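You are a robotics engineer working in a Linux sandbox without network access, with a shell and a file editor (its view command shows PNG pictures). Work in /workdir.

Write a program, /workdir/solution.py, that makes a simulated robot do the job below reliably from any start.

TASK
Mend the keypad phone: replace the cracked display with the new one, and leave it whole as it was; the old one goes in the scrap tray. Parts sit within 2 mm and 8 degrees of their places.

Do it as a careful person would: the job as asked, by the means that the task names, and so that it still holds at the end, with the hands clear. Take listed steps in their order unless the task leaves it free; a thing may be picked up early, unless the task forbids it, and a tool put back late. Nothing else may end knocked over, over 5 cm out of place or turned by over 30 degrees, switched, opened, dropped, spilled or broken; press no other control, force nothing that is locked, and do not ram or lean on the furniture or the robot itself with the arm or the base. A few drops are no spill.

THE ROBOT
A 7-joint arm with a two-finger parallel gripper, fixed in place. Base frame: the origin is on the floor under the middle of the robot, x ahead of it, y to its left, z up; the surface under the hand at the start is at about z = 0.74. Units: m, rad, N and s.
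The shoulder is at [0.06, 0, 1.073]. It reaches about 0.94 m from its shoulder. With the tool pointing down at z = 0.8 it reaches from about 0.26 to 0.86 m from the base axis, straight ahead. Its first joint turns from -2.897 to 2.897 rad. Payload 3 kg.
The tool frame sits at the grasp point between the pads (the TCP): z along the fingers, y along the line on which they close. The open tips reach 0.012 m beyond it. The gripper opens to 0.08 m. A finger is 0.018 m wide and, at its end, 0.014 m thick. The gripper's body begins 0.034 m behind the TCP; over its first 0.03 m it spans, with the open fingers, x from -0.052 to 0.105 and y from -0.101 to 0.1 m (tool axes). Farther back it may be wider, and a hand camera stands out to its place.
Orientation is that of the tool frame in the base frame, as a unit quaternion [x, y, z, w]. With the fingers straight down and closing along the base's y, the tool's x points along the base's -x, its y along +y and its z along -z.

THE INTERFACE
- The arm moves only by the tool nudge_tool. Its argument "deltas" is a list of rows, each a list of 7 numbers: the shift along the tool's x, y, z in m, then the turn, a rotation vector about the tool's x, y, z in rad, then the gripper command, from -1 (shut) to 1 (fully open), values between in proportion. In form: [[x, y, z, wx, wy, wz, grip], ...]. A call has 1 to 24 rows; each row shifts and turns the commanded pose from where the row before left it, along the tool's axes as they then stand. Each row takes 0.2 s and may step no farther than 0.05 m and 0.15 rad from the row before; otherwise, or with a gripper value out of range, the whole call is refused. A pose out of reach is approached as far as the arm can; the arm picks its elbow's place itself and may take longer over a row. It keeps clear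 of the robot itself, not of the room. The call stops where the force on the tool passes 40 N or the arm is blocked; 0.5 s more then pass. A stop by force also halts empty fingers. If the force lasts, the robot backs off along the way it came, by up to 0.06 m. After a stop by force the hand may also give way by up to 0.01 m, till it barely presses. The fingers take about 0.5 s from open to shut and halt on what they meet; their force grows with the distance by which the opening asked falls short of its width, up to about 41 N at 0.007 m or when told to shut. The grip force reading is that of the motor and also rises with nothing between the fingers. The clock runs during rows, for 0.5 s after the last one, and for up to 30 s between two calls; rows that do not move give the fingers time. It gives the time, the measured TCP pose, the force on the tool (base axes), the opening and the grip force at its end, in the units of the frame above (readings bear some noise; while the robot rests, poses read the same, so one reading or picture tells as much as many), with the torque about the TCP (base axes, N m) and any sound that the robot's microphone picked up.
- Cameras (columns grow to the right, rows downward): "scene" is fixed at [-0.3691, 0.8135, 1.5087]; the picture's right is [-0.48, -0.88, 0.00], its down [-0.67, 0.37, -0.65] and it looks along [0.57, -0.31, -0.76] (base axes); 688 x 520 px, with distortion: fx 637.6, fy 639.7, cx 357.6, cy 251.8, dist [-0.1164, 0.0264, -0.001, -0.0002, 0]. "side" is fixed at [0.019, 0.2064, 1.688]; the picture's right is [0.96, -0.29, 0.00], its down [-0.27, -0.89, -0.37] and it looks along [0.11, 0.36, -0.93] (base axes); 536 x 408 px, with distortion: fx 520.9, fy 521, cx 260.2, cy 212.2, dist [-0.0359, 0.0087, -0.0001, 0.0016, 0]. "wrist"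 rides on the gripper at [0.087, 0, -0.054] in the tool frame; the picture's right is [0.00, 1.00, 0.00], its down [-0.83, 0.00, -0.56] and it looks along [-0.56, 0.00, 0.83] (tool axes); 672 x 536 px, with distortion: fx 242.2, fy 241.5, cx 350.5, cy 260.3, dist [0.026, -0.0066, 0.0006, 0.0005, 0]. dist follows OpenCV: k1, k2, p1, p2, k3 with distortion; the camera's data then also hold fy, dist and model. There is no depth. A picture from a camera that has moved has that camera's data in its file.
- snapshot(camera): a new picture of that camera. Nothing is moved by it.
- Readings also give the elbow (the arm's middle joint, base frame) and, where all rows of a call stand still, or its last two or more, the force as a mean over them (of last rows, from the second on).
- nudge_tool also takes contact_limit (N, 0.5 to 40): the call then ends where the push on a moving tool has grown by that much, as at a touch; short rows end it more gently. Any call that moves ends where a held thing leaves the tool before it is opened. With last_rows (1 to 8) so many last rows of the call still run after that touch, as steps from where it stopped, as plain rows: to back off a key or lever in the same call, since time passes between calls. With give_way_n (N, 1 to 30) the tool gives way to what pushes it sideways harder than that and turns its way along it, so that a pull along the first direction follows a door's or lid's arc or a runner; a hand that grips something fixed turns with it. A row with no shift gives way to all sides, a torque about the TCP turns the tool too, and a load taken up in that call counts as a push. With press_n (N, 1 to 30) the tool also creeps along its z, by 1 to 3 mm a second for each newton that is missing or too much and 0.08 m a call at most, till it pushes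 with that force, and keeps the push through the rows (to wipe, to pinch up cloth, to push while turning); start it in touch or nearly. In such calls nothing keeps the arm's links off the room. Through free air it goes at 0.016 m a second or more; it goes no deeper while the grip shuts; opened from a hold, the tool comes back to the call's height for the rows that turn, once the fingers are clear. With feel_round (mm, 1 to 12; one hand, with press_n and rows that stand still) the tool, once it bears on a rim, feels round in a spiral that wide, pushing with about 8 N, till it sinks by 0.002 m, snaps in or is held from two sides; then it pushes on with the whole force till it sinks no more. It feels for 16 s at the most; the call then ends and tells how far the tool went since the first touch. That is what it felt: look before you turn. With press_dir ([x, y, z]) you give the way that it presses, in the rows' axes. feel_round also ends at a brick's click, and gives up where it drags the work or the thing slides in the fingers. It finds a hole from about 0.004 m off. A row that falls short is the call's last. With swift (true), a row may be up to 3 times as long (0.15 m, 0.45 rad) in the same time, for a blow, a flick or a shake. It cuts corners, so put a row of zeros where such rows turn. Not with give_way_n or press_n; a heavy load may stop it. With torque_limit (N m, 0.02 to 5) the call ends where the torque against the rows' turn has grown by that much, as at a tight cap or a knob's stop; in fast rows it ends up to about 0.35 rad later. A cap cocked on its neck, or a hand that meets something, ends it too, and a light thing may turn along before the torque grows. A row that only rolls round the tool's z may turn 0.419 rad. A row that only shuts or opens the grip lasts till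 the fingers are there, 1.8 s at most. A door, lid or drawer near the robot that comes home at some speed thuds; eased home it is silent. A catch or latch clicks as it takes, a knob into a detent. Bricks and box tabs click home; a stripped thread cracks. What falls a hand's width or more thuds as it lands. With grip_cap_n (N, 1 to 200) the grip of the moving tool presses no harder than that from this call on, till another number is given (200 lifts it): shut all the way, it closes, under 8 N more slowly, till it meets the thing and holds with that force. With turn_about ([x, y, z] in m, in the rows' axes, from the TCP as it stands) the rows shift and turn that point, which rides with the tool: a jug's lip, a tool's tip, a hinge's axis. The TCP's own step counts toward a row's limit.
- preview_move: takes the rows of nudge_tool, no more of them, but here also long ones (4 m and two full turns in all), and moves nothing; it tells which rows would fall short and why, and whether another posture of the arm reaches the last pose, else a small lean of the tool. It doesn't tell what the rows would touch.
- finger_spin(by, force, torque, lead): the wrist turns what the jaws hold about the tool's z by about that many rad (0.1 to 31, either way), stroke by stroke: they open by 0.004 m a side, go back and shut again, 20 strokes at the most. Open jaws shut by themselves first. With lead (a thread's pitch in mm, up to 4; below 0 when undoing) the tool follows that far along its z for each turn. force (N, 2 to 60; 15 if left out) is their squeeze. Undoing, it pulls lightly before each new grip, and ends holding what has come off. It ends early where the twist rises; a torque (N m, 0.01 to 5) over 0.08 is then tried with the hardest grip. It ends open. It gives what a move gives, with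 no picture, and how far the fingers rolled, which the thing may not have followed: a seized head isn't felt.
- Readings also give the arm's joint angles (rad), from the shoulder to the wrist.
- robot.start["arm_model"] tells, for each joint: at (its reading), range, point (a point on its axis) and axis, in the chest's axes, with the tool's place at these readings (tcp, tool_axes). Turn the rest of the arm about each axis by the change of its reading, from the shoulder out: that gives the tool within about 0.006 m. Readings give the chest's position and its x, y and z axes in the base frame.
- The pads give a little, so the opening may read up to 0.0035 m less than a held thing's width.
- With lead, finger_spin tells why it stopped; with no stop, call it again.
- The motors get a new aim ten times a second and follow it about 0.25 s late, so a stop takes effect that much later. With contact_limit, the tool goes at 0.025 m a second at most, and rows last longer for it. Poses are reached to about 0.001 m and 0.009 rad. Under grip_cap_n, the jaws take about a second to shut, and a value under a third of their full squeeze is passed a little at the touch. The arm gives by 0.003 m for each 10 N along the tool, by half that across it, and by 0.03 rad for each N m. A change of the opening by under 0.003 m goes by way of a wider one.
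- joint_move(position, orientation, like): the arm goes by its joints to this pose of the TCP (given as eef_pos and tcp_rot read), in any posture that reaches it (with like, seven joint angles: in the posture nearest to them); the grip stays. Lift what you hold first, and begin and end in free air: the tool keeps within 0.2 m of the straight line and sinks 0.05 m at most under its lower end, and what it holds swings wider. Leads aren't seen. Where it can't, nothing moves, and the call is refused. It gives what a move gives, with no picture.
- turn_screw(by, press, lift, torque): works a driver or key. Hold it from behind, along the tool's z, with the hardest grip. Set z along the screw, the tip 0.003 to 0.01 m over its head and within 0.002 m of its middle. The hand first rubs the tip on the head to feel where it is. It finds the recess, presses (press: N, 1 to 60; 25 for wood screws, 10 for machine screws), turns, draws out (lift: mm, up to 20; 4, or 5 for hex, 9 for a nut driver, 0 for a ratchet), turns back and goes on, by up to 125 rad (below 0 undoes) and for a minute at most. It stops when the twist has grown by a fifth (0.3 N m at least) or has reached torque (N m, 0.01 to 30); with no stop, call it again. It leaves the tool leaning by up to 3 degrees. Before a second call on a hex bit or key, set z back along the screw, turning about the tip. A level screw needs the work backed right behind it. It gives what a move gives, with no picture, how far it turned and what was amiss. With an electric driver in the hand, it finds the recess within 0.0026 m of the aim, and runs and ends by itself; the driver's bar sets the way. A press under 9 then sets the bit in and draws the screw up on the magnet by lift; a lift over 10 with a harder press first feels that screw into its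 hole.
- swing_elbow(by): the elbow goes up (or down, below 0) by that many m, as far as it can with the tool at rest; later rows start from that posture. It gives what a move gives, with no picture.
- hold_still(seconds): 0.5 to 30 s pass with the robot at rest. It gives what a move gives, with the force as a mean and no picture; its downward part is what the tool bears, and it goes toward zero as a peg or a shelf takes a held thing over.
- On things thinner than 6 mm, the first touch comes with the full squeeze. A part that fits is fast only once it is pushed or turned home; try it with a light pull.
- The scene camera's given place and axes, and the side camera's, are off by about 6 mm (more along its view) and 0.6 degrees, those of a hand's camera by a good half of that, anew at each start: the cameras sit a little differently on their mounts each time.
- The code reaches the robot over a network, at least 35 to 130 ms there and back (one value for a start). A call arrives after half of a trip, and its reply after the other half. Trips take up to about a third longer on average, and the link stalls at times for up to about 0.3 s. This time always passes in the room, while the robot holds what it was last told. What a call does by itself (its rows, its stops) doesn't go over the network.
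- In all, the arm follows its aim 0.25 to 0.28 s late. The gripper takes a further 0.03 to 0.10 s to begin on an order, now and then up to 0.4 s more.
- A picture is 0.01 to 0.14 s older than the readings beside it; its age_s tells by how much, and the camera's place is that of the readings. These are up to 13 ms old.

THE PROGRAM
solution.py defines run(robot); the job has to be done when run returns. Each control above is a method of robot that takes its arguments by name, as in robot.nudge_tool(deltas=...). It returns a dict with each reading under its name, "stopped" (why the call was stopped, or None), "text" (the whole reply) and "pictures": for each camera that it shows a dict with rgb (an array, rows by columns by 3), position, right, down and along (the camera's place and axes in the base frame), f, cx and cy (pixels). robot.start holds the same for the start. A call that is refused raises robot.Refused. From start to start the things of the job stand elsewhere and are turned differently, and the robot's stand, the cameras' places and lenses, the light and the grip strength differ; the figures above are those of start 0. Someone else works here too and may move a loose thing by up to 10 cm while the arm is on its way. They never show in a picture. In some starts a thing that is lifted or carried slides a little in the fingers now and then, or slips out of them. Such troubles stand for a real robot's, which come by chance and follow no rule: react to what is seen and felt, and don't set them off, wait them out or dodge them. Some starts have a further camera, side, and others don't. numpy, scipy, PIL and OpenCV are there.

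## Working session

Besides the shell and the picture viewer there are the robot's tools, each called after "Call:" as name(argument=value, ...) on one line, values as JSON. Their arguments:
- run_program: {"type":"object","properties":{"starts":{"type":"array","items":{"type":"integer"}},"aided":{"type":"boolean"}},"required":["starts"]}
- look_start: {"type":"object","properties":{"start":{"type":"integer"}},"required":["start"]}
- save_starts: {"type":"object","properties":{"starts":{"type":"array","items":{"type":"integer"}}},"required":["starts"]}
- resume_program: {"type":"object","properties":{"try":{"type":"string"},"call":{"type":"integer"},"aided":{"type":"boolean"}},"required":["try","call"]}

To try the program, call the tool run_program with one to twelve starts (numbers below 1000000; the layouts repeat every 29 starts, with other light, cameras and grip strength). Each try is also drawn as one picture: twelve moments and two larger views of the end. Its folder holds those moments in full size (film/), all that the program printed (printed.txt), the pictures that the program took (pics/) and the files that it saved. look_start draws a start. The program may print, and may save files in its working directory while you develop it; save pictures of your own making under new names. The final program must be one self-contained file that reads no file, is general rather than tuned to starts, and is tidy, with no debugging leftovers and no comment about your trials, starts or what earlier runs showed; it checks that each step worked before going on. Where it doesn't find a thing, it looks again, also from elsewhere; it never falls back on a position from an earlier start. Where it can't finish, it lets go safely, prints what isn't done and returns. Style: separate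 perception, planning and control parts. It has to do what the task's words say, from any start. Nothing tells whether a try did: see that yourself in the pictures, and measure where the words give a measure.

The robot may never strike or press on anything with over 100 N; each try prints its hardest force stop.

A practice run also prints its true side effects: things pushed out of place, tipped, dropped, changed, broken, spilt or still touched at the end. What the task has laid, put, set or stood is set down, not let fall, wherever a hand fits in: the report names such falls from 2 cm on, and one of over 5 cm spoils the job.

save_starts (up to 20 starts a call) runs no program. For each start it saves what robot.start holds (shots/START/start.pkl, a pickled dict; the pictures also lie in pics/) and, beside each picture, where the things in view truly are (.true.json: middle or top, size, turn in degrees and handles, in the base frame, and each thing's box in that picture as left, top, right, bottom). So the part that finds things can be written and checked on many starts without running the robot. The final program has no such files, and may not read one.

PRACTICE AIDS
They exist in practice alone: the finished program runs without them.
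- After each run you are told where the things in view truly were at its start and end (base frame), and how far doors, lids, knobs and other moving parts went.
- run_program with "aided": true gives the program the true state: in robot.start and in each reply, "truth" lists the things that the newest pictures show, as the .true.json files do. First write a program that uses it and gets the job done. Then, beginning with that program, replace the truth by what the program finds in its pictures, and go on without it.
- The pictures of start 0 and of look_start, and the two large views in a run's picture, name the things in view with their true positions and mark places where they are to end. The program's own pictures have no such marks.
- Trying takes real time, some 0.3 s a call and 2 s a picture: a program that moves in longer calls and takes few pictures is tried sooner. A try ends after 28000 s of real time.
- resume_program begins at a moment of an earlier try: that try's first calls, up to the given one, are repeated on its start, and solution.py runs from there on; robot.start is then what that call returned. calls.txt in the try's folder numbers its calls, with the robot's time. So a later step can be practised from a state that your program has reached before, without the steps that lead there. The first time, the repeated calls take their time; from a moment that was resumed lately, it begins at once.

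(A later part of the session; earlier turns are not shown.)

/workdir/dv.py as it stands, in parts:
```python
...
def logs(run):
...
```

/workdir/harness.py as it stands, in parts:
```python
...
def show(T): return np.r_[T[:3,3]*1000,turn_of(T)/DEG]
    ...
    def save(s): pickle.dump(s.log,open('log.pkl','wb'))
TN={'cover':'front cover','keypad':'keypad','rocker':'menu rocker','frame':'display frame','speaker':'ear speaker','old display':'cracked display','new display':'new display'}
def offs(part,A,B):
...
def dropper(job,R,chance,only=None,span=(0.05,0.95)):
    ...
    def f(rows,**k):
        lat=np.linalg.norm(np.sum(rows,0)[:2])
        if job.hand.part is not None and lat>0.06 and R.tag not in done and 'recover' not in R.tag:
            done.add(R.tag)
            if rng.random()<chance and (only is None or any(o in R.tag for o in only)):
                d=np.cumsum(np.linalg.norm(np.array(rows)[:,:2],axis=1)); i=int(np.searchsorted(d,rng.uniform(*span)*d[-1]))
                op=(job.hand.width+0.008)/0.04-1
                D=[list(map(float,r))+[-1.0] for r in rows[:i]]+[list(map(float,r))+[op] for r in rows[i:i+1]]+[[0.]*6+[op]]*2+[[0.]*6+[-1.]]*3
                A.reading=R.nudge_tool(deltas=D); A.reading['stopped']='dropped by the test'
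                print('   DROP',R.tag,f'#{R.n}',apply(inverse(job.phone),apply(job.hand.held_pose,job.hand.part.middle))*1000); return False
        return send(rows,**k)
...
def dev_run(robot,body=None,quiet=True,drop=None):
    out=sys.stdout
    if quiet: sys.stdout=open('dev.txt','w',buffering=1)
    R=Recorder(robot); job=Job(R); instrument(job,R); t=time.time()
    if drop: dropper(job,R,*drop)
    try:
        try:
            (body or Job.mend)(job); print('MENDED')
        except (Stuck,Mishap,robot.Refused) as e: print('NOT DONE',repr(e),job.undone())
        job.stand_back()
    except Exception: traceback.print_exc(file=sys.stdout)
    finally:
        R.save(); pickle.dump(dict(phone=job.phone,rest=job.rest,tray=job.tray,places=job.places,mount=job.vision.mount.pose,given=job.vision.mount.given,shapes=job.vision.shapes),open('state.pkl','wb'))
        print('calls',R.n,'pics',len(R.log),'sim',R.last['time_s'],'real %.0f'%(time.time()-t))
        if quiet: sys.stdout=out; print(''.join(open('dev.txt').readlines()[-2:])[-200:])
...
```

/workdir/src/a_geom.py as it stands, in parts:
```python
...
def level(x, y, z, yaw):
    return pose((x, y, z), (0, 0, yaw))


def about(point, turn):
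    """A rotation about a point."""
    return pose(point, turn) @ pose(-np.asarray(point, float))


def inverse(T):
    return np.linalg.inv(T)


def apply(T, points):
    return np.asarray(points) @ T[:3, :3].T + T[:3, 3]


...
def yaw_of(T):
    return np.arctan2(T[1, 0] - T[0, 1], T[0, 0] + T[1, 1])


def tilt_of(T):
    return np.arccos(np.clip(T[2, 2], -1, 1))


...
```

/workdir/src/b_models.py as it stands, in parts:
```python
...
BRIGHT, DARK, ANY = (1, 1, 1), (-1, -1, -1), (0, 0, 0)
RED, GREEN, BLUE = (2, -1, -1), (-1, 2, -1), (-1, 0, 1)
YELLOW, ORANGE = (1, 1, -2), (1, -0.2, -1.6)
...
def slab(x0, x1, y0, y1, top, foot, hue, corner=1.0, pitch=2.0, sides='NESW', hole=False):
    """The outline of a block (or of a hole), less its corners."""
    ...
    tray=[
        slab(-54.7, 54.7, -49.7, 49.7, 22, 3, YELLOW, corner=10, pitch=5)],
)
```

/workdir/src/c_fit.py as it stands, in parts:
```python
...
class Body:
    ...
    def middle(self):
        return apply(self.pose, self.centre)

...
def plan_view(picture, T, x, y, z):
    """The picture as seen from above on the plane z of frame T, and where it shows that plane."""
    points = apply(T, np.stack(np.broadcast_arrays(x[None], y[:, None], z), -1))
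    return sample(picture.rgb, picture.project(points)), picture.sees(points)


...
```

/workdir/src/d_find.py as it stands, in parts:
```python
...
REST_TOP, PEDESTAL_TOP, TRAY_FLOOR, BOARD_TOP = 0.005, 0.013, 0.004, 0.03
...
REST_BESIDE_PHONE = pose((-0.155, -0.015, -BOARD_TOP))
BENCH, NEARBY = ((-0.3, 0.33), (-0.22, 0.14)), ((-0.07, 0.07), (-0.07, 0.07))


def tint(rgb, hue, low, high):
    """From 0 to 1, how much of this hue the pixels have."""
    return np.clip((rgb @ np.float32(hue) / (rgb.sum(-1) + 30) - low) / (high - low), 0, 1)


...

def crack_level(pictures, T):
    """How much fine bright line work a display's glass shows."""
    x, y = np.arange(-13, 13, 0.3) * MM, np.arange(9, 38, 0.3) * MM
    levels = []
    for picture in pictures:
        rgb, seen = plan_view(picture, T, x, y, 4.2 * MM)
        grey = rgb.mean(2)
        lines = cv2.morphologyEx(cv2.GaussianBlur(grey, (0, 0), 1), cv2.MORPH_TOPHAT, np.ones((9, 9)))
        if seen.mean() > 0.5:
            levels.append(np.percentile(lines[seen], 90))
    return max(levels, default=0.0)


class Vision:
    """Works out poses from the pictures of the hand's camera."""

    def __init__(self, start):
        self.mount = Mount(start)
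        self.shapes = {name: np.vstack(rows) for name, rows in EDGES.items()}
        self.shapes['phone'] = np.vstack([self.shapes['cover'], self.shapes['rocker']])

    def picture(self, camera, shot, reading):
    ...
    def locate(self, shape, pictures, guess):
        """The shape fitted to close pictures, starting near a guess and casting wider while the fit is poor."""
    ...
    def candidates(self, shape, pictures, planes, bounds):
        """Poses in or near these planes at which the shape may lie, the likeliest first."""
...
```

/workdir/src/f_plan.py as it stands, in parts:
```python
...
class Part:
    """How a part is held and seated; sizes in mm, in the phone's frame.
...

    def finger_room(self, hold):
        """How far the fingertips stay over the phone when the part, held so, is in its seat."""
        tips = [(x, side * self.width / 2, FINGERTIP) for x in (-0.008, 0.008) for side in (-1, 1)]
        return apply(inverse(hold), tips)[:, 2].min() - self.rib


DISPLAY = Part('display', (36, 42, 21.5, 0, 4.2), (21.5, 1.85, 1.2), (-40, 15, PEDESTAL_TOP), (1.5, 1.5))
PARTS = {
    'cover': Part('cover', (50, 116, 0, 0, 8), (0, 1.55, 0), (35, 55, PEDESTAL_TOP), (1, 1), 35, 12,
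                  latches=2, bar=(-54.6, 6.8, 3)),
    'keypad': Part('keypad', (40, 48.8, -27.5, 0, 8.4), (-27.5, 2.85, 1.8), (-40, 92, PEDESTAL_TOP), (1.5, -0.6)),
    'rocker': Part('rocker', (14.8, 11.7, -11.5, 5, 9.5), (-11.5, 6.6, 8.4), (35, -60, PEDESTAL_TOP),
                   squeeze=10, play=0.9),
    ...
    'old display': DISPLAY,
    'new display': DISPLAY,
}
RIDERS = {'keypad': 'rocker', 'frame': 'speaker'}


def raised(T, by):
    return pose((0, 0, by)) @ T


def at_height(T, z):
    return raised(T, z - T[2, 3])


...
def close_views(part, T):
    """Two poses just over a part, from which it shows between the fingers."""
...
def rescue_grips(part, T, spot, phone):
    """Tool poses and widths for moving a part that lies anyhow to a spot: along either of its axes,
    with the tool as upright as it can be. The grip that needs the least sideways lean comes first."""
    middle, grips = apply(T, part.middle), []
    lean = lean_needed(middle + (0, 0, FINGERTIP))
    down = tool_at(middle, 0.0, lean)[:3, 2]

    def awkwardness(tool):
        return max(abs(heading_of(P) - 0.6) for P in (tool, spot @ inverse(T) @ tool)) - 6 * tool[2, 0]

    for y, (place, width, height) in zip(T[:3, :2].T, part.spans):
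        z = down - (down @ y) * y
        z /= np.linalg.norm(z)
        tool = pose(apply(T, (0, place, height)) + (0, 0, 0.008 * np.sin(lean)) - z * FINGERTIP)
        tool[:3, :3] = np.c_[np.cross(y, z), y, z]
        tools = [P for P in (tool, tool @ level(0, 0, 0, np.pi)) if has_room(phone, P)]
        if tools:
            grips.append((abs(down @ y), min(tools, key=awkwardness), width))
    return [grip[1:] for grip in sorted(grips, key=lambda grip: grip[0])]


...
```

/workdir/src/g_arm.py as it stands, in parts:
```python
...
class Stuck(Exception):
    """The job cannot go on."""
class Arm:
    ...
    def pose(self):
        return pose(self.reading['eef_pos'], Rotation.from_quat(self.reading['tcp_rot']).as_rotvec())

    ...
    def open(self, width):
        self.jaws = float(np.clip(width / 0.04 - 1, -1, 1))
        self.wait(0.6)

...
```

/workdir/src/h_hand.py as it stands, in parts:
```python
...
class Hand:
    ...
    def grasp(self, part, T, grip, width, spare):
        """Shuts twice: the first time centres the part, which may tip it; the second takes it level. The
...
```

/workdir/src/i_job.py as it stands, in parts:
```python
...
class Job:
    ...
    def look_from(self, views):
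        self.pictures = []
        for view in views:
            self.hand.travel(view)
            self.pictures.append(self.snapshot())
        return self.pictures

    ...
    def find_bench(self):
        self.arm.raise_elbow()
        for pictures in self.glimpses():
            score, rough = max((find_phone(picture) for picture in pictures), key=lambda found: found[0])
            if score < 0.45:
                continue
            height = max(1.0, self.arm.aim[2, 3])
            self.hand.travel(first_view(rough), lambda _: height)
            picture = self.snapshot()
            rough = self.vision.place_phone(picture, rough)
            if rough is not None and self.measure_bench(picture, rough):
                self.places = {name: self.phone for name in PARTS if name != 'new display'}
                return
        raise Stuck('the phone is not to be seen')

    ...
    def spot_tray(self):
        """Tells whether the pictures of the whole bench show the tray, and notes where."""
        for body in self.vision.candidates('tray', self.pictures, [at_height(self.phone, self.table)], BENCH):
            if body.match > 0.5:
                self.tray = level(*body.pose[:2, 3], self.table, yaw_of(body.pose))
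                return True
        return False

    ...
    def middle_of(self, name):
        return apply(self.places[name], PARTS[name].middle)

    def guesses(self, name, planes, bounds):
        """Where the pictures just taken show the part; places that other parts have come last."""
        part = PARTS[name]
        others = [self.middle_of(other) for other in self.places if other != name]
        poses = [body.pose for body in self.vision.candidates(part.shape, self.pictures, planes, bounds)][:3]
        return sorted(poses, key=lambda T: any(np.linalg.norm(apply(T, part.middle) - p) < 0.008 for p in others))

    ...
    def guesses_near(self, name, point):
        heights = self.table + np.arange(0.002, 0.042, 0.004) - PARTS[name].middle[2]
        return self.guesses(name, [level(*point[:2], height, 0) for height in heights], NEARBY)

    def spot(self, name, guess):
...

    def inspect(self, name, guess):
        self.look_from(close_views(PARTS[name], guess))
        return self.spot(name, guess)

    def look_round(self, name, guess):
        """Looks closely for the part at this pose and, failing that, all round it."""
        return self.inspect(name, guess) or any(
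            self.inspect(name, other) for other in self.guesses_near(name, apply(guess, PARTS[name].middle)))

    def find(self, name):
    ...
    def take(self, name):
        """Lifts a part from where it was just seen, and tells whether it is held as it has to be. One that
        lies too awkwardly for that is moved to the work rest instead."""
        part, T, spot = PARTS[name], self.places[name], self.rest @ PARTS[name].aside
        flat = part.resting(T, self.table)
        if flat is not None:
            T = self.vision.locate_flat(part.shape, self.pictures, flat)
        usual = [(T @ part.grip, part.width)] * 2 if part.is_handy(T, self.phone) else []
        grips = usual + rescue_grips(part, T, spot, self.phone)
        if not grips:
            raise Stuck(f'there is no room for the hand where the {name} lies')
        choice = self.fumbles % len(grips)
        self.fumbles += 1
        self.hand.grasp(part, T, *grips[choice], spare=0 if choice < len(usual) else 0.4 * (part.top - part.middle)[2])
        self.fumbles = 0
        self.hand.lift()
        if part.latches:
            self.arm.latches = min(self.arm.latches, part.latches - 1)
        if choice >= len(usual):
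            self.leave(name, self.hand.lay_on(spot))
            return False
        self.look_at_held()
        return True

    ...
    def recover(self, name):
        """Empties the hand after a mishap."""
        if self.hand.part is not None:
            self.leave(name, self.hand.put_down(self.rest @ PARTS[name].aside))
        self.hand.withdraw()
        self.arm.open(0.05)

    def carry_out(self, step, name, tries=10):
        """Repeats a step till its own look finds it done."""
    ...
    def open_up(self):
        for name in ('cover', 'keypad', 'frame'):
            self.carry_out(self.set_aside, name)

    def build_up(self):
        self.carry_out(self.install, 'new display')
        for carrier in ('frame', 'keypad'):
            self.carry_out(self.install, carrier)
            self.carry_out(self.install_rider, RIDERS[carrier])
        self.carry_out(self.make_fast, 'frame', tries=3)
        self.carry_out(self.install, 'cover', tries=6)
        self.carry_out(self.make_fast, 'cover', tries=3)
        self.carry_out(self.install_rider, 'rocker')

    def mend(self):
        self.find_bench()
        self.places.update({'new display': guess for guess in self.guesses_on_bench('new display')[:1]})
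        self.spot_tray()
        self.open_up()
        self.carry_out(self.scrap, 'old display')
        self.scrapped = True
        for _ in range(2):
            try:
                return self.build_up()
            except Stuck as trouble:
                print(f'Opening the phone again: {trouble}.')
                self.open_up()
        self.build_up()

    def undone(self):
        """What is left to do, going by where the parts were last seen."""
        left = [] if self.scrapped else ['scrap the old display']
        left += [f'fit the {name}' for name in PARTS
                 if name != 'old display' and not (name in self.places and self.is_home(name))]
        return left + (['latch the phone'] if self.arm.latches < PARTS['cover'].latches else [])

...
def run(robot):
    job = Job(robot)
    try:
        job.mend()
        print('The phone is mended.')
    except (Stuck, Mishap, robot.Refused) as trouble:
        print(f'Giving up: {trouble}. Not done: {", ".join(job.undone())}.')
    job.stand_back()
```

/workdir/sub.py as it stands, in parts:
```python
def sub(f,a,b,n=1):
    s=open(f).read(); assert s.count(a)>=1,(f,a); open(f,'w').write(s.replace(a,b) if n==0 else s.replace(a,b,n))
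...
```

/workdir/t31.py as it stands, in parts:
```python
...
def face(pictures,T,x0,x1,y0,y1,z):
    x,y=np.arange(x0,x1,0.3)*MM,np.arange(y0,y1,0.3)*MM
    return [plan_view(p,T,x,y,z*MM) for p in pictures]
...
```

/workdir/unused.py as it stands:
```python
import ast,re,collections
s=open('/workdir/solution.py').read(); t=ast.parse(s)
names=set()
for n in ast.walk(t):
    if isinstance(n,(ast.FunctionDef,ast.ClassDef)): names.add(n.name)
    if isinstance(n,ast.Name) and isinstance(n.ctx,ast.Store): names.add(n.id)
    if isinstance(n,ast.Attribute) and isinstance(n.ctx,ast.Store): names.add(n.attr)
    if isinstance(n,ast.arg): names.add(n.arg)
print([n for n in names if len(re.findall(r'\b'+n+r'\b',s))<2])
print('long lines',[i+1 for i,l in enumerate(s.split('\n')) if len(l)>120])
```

```bash
cd /workdir && cat sub.py && cat > e1.py <<'E'
from sub import *
sub(B,"""    rest=[
""","""    back=[
        slab(-18, 18, 0.5, 42.5, 4.2, 0.3, ANY, corner=1.5, pitch=1.5)],
    rest=[
""")
sub(B,"""corner=10, pitch=5)],
)
""","""corner=10, pitch=5)],
)

# Level faces: x from and to, y from and to, z.
GLASS, WHOLE_DISPLAY, SPEAKER_PAD = (-13, 13, 9, 38, 4.2), (-16, 16, 2, 41, 4.2), (-4.5, 4.5, 48, 51, 6.4)
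""")
a=open(D).read(); i=a.index('def crack_level'); j=a.index('class Vision')
open(D,'w').write(a[:i]+'''def face_views(pictures, T, face):
    """Plan views of a face of a part at this pose, from the pictures that show most of it."""
    x, y = np.arange(*face[:2], 0.3) * MM, np.arange(*face[2:4], 0.3) * MM
    views = [plan_view(picture, T, x, y, face[4] * MM) for picture in pictures]
    return [(rgb, seen) for rgb, seen in views if seen.mean() > 0.5]


def has_hue(pictures, T, face, hue, least):
    return any(tint(rgb[seen], hue, 0, 2 * least).mean() > 0.5 for rgb, seen in face_views(pictures, T, face))


def is_cracked(pictures, T):
    """Whether a display's glass shows fine bright lines."""
    for rgb, seen in face_views(pictures, T, GLASS):
        lines = cv2.morphologyEx(cv2.GaussianBlur(rgb.mean(2), (0, 0), 1), cv2.MORPH_TOPHAT, np.ones((9, 9)))
        if np.percentile(lines[seen], 90) > 7.5:
            return True
    return False


def is_plain(pictures, T):
    """Whether a display's place is of one light colour all over, as its back is."""
    ranges = [np.percentile(rgb[seen].min(1), (5, 95)) for rgb, seen in face_views(pictures, T, WHOLE_DISPLAY)]
    return any(low > max(0.7 * high, 60) for low, high in ranges)


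def looks_like(name, pictures, T):
    """Whether what has the outline of this part, at this pose, has its face too."""
    if name == 'speaker':
        return has_hue(pictures, T, SPEAKER_PAD, YELLOW, 0.35)
    if name == 'upturned display':
        return is_plain(pictures, T)
    return 'display' not in name or is_cracked(pictures, T) == (name == 'old display')


def pocket_is_empty(pictures, phone):
    """Whether the green board shows where the display belongs."""
    return has_hue(pictures, phone, GLASS, GREEN, 0.17)


'''+a[j:])
sub(D,"""BENCH, NEARBY = ((-0.3, 0.33), (-0.22, 0.14)), ((-0.07, 0.07), (-0.07, 0.07))
""","""BENCH, NEARBY, SLOPE = ((-0.3, 0.33), (-0.22, 0.14)), ((-0.07, 0.07), (-0.07, 0.07)), ((-0.06, 0.06), (-0.02, 0.02))
""")
sub(D,"""def face_views(""",'''def slopes_round(T):
    """Planes near this frame's origin on which a part lies if it leans on one of the bench's square things."""
    return [T @ level(0, 0, 0, way) @ pose((0, shift, 0), (tilt, 0, 0))
            for way in np.arange(4) * np.pi / 2 for tilt in np.array([22, 44, 66]) * DEG
            for shift in np.arange(-0.055, 0.06, 0.005 / np.sin(tilt))]


def face_views(''')
sub(P,"""    'new display': DISPLAY,
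}
RIDERS = {'keypad': 'rocker', 'frame': 'speaker'}
""","""    'new display': DISPLAY,
    'upturned display': Part('back', (36, 42, 21.5, 0, 4.2), (21.5, 1, 0), (-40, 15, PEDESTAL_TOP)),
}
RIDERS = {'keypad': 'rocker', 'frame': 'speaker'}
SCRAP = ('old display', 'upturned display')
""")
sub(J,"""        return self.guesses(name, [level(*point[:2], height, 0) for height in heights], NEARBY)
""","""        flat = self.guesses(name, [level(*point[:2], height, 0) for height in heights], NEARBY)
        slopes = slopes_round(level(*point[:2], self.table + 0.013, yaw_of(self.phone)))
        return flat + self.guesses(name, slopes, SLOPE)
""")
E
python e1.py; sed -i 's/,'"'"'crack %.1f'"'"'%crack_level(pics,r.pose) if sh=='"'"'display'"'"' else '"'"''"'"')/)/; s/, '"'"'crack %.1f'"'"'%crack_level(pics,r.pose) if sh=='"'"'display'"'"' else '"'"''"'"')/)/' harness.py; grep -n "crack_level" harness.py src/*.py
cat > t34.py <<'E'
from dv import *
for run,shape in (('037_start47','display'),('037_start49','back'),('037_start49','display'),('037_start47','back')):
    V,P,st=logs(run); ph=st['phone']
    i=[k for k,p in enumerate(P) if p.tag=='scrap old display']
    k0={'037_start47':31,'037_start49':39}[run]
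    pp=P[k0:k0+2]
    t=[t for t in pp[0].truth if t['name']=='cracked display'][0]; print(run,shape,t['centre'],t['yaw'],t['tilt'])
    point=apply(st['places']['old display'],DISPLAY.middle); table=st['rest'][2,3]
    t0=time.time()
    for planes,bounds in (([level(*point[:2],h,0) for h in table+np.arange(.002,.042,.004)],NEARBY),(slopes_round(level(*point[:2],table+.013,yaw_of(ph))),SLOPE)):
        r=V.candidates(shape,pp,planes,bounds)
        print(len(planes),'%.1fs'%(time.time()-t0),[(round(float(b.match),2),np.round(b.middle*1000).astype(int).tolist(),round(yaw_of(b.pose)/DEG),round(tilt_of(b.pose)/DEG),is_plain(pp,b.pose),is_cracked(pp,b.pose)) for b in r[:5]])
E
python t34.py
```

```text
def sub(f,a,b,n=1):
    s=open(f).read(); assert s.count(a)>=1,(f,a); open(f,'w').write(s.replace(a,b) if n==0 else s.replace(a,b,n))
P,G,H,J,D,C,B='src/f_plan.py','src/g_arm.py','src/h_hand.py','src/i_job.py','src/d_find.py','src/c_fit.py','src/b_models.py'
src/i_job.py:126:        if part is DISPLAY and (crack_level(self.pictures, body.pose) > 7.5) != (name == 'old display'):
037_start47 display [0.455, 0.592, 0.753] 0.0 38
10 3.8s []
188 28.9s [(0.93, [454, 592, 754], 0, 38, False, True), (0.61, [448, 593, 748], -5, 45, False, True), (0.53, [460, 591, 759], 1, 32, False, True), (0.49, [447, 598, 736], -18, 66, False, True)]
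037_start49 back [0.528, 0.562, 0.746] -180.0 166
10 2.5s [(0.89, [529, 561, 749], 0, 17, True, False), (0.69, [479, 522, 781], -180, 2, False, True), (0.63, [456, 510, 757], 90, 1, False, True), (0.6, [473, 519, 776], -180, 3, False, True), (0.56, [462, 518, 762], 0, 1, False, True)]
188 20.4s [(0.89, [529, 561, 749], 0, 17, True, False), (0.56, [464, 519, 759], -1, 38, False, True), (0.56, [448, 520, 745], 0, 58, False, True), (0.56, [464, 514, 766], 175, 13, False, True), (0.54, [456, 513, 757], -180, 23, False, True)]
037_start49 display [0.528, 0.562, 0.746] -180.0 166
10 3.2s [(0.45, [468, 573, 771], 1, 3, False, False)]
188 28.0s []
037_start47 back [0.455, 0.592, 0.753] 0.0 38
10 2.4s [(0.58, [459, 583, 746], 180, 6, False, True), (0.55, [459, 597, 746], 180, 7, False, True), (0.52, [440, 591, 757], 90, 2, False, True), (0.47, [450, 588, 762], -178, 5, False, True)]
188 22.0s [(0.83, [454, 592, 754], 0, 39, False, True), (0.7, [450, 597, 747], 89, 41, False, True), (0.69, [459, 598, 747], 179, 44, False, True), (0.6, [459, 586, 765], 85, 46, False, True)]
```

```bash
cd /workdir && cat > e2.py <<'E'
from sub import *
a=open(J).read(); i=a.index('    def guesses(self'); j=a.index('    def inspect(self')
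open(J,'w').write(a[:i]+'''    def guesses(self, name, pictures, planes, bounds):
        """Where the pictures show the part; places that other parts have come last."""
        part = PARTS[name]
        others = [self.middle_of(other) for other in self.places if other != name]
        poses = [body.pose for body in self.vision.candidates(part.shape, pictures, planes, bounds)][:3]
        return sorted(poses, key=lambda T: any(np.linalg.norm(apply(T, part.middle) - p) < 0.008 for p in others))

    def guesses_on_bench(self, name):
        heights = self.table + np.array([0.003, PEDESTAL_TOP, 0.022, BOARD_TOP + 0.002]) - PARTS[name].middle[2]
        return self.guesses(name, self.pictures, [at_height(self.phone, height) for height in heights], BENCH)

    def guesses_near(self, name, pictures, point):
        """Poses round this point at which the part may lie and, after those, at which it may lean."""
        spot = level(*point[:2], self.table - PARTS[name].middle[2], yaw_of(self.phone))
        yield from self.guesses(name, pictures, [raised(spot, by) for by in np.arange(0.002, 0.042, 0.004)], NEARBY)
        yield from self.guesses(name, pictures, slopes_round(raised(spot, 0.013)), SLOPE)

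    def spot(self, name, guess):
        """Tells whether the close pictures just taken show the part near this pose, and notes where."""
        part, small = PARTS[name], name in RIDERS.values()
        half_turn = about(part.middle, (0, 0, np.pi))
        body = self.vision.locate(part.shape, self.pictures, guess)
        if name == 'frame' and gap(body.pose, self.phone)[0] > 0.01:
            body = max(body, self.vision.locate(part.shape, self.pictures, body.pose @ half_turn), key=lambda b: b.match)
        if body.match < (0.85 if small else 0.72) or body.seen < 0.3 or not looks_like(name, self.pictures, body.pose):
            return False
        backwards = (small or name == 'upturned display') and abs(yaw_of(inverse(self.phone) @ body.pose)) > np.pi / 2
        self.places[name] = body.pose @ half_turn if backwards else body.pose
        return True

'''+a[j:])
sub(J,"""        return self.inspect(name, guess) or any(
            self.inspect(name, other) for other in self.guesses_near(name, apply(guess, PARTS[name].middle)))
""","""        point = apply(guess, PARTS[name].middle)
        return self.inspect(name, guess) or any(
            self.inspect(name, other) for other in self.guesses_near(name, self.pictures, point))
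""")
sub(J,"""                self.places = {name: self.phone for name in PARTS if name != 'new display'}
""","""                self.places = dict.fromkeys(('cover', 'keypad', 'rocker', 'frame', 'speaker', 'old display'), self.phone)
""")
sub(J,'''        """Lifts a part from where it was just seen, and tells whether it is held as it has to be. One that
        lies too awkwardly for that is moved to the work rest instead."""
        part, T, spot = PARTS[name], self.places[name], self.rest @ PARTS[name].aside
''','''        """Lifts a part from where it was just seen, and tells whether it is held as it has to be (scrap may
        be held anyhow). One that lies too awkwardly for that is moved to the work rest instead."""
        part, T = PARTS[name], self.places[name]
        spot = T if name in SCRAP else self.rest @ part.aside
''')
sub(J,"""        self.hand.grasp(part, T, *grips[choice], spare=0 if choice < len(usual) else 0.4 * (part.top - part.middle)[2])
""","""        self.hand.grasp(part, T, *grips[choice], spare=0 if choice < len(usual) else part.spare_depth(T))
""")
sub(J,"""        if choice >= len(usual):
""","""        if choice >= len(usual) and name not in SCRAP:
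""")
sub(P,'''    def finger_room(self''','''    def spare_depth(self, T):
        """How far the fingertips may stop short of a grip on the part, lying so, and still catch it."""
        return 0.4 * (self.top - self.middle)[2] + min(0.3 * self.width, 0.012) * np.sin(tilt_of(T))

    def finger_room(self''')
sub(P,"""        if tools:
            grips.append""","""        if tools and abs(y[2]) < 0.4:
            grips.append""")
sub(J,'''    def build_up(self):
        self.carry_out(self.install, 'new display')
        for carrier in ('frame', 'keypad'):
            self.carry_out(self.install, carrier)
            self.carry_out(self.install_rider, RIDERS[carrier])
''','''    def clear_pocket(self):
        """Scraps the old display, whichever way up it has come to lie. The job goes on if it is lost."""
        place = self.phone
        for name in SCRAP:
            self.places[name] = place
            try:
                self.carry_out(self.scrap, name)
                self.scrapped = True
                return
            except Stuck as trouble:
                print(f'Scrapping: {trouble}.')
                self.recover(name)
                place = self.places.pop(name)
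        if not pocket_is_empty(self.look_from(close_views(DISPLAY, self.phone)), self.phone):
            raise Stuck('the old display is still in the phone')

    def build_up(self):
        self.carry_out(self.install, 'new display')
        self.carry_out(self.install, 'frame')
        if pocket_is_empty(self.pictures, self.phone):
            del self.places['new display']
            raise Stuck('the new display has left its pocket')
        self.carry_out(self.install_rider, 'speaker')
        self.carry_out(self.install, 'keypad')
        self.carry_out(self.install_rider, 'rocker')
''')
sub(J,"""        self.carry_out(self.scrap, 'old display')
        self.scrapped = True
        for _ in range(2):""","""        self.clear_pocket()
        for _ in range(2):""")
sub(J,"""                 if name != 'old display' and not""","""                 if name not in SCRAP and not""")
sub(J,"""        job.mend()
        print('The phone is mended.')
    except (Stuck, Mishap, robot.Refused) as trouble:
        print(f'Giving up: {trouble}. Not done: {", ".join(job.undone())}.')
""","""        job.mend()
        print('The phone is mended.' if job.scrapped else 'Not done: scrap the old display.')
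    except (Stuck, Mishap, robot.Refused) as trouble:
        print(f'Giving up: {trouble}. Not done: {", ".join(job.undone())}.')
""")
sub('harness.py',"'new display':'new display'}","'new display':'new display','upturned display':'cracked display'}")
sub('harness.py',"print('MENDED')","print('MENDED' if job.scrapped else 'MENDED UNSCRAPPED')")
E
python e2.py; cat > t35.py <<'E'
from dv import *
def lv(pp,T,face,hue,least): return ['%.2f'%tint(rgb[seen],hue,0,2*least).mean() for rgb,seen in face_views(pp,T,face)]
def pl(pp,T): return [np.round(np.percentile(rgb[seen].min(1),(5,95))).astype(int).tolist() for rgb,seen in face_views(pp,T,WHOLE_DISPLAY)]
for run in ('037_start44','037_start49','035_start40','028_start114','028_start113','037_start37','027_start18'):
    V,P,st=logs(run); ph=st['phone']
    i=[k for k,p in enumerate(P) if p.tag=='install frame']
    if i:
        pp=[P[k] for k in i[-2:]]
        print(run,lv(pp,ph,GLASS,GREEN,.17),pocket_is_empty(pp,ph),'spk',lv(pp,ph,SPEAKER_PAD,YELLOW,.35),'plain',pl(pp,ph))
    i=[k for k,p in enumerate(P) if p.tag=='install new display']
    if i:
        pp=[P[k] for k in i[:2]]; t=[t for t in pp[0].truth if t['name']=='new display'][0]
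        T=level(*t['centre'][:2],.753,t['yaw']*DEG)@pose(-DISPLAY.middle); b=V.locate('display',pp,T); print('   new',b.match,pl(pp,b.pose),is_cracked(pp,b.pose))
    if run=='037_start49':
        pp=P[39:41]; b=V.candidates('back',pp,[level(.528,.562,.744,0)],NEARBY)[0]; print('  back',b.match,pl(pp,b.pose))
    if run=='037_start44':
        pp=P[94:96]; b=V.candidates('back',pp,[level(.40,.47,.744,0)],NEARBY)[0]; print('  back',b.match,show(b.pose),pl(pp,b.pose))
E
python t35.py
```

```text
037_start44 ['1.00', '0.98'] True spk ['0.24', '0.22'] plain [[7, 30], [4, 30]]
   new 0.9966216216216216 [[8, 68], [7, 71]] False
  back 0.868020304568528 [425.11 467.86 744.1    0.93   2.15  89.67] [[92, 112], [98, 122]]
  back 0.89 [[126, 149], [107, 128]]
035_start40 ['1.00', '0.99'] True spk ['0.17', '0.15'] plain [[7, 29], [6, 31]]
   new 0.9594594594594594 [[7, 77], [7, 82]] False
028_start114 ['0.21', '0.22'] False spk ['0.73', '0.72'] plain [[7, 75], [7, 77]]
   new 0.9966216216216216 [[10, 85], [8, 82]] False
028_start113 ['0.24', '0.24'] False spk ['0.72', '0.72'] plain [[9, 79], [9, 76]]
   new 0.9932432432432432 [[13, 101], [14, 105]] False
037_start37 ['0.19', '0.20'] False spk ['0.65', '0.65'] plain [[6, 77], [6, 85]]
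   new 0.972972972972973 [[7, 89], [7, 90]] False
027_start18 ['0.14', '0.18'] False spk ['0.76', '0.76'] plain [[7, 64], [6, 66]]
   new 0.9628378378378378 [[6, 52], [5, 55]] False
```

```bash
cd /workdir && python - <<'E'
from sub import *
sub(D,"max(0.7 * high, 60)","max(0.7 * high, 45)")
sub('harness.py',"rng.uniform(*span)*d[-1]","rng.uniform(*([v for k,v in span.items() if k in R.tag][0] if isinstance(span,dict) else span))*d[-1]")
E
cat > solution.py <<'E'
import sys
sys.path.insert(0,'/workdir')
from harness import *
def body(job):
    job.find_bench()
    job.places.update({'new display': guess for guess in job.guesses_on_bench('new display')[:1]})
    job.spot_tray(); job.open_up(); job.clear_pocket(); job.carry_out(job.install,'new display')
def run(robot): dev_run(robot,body,drop=(1.0,('old display','new display'),{'old':(0.1,0.65),'new':(0.3,0.9)}))
E
python unused.py
```

```text
['run']
long lines []
```

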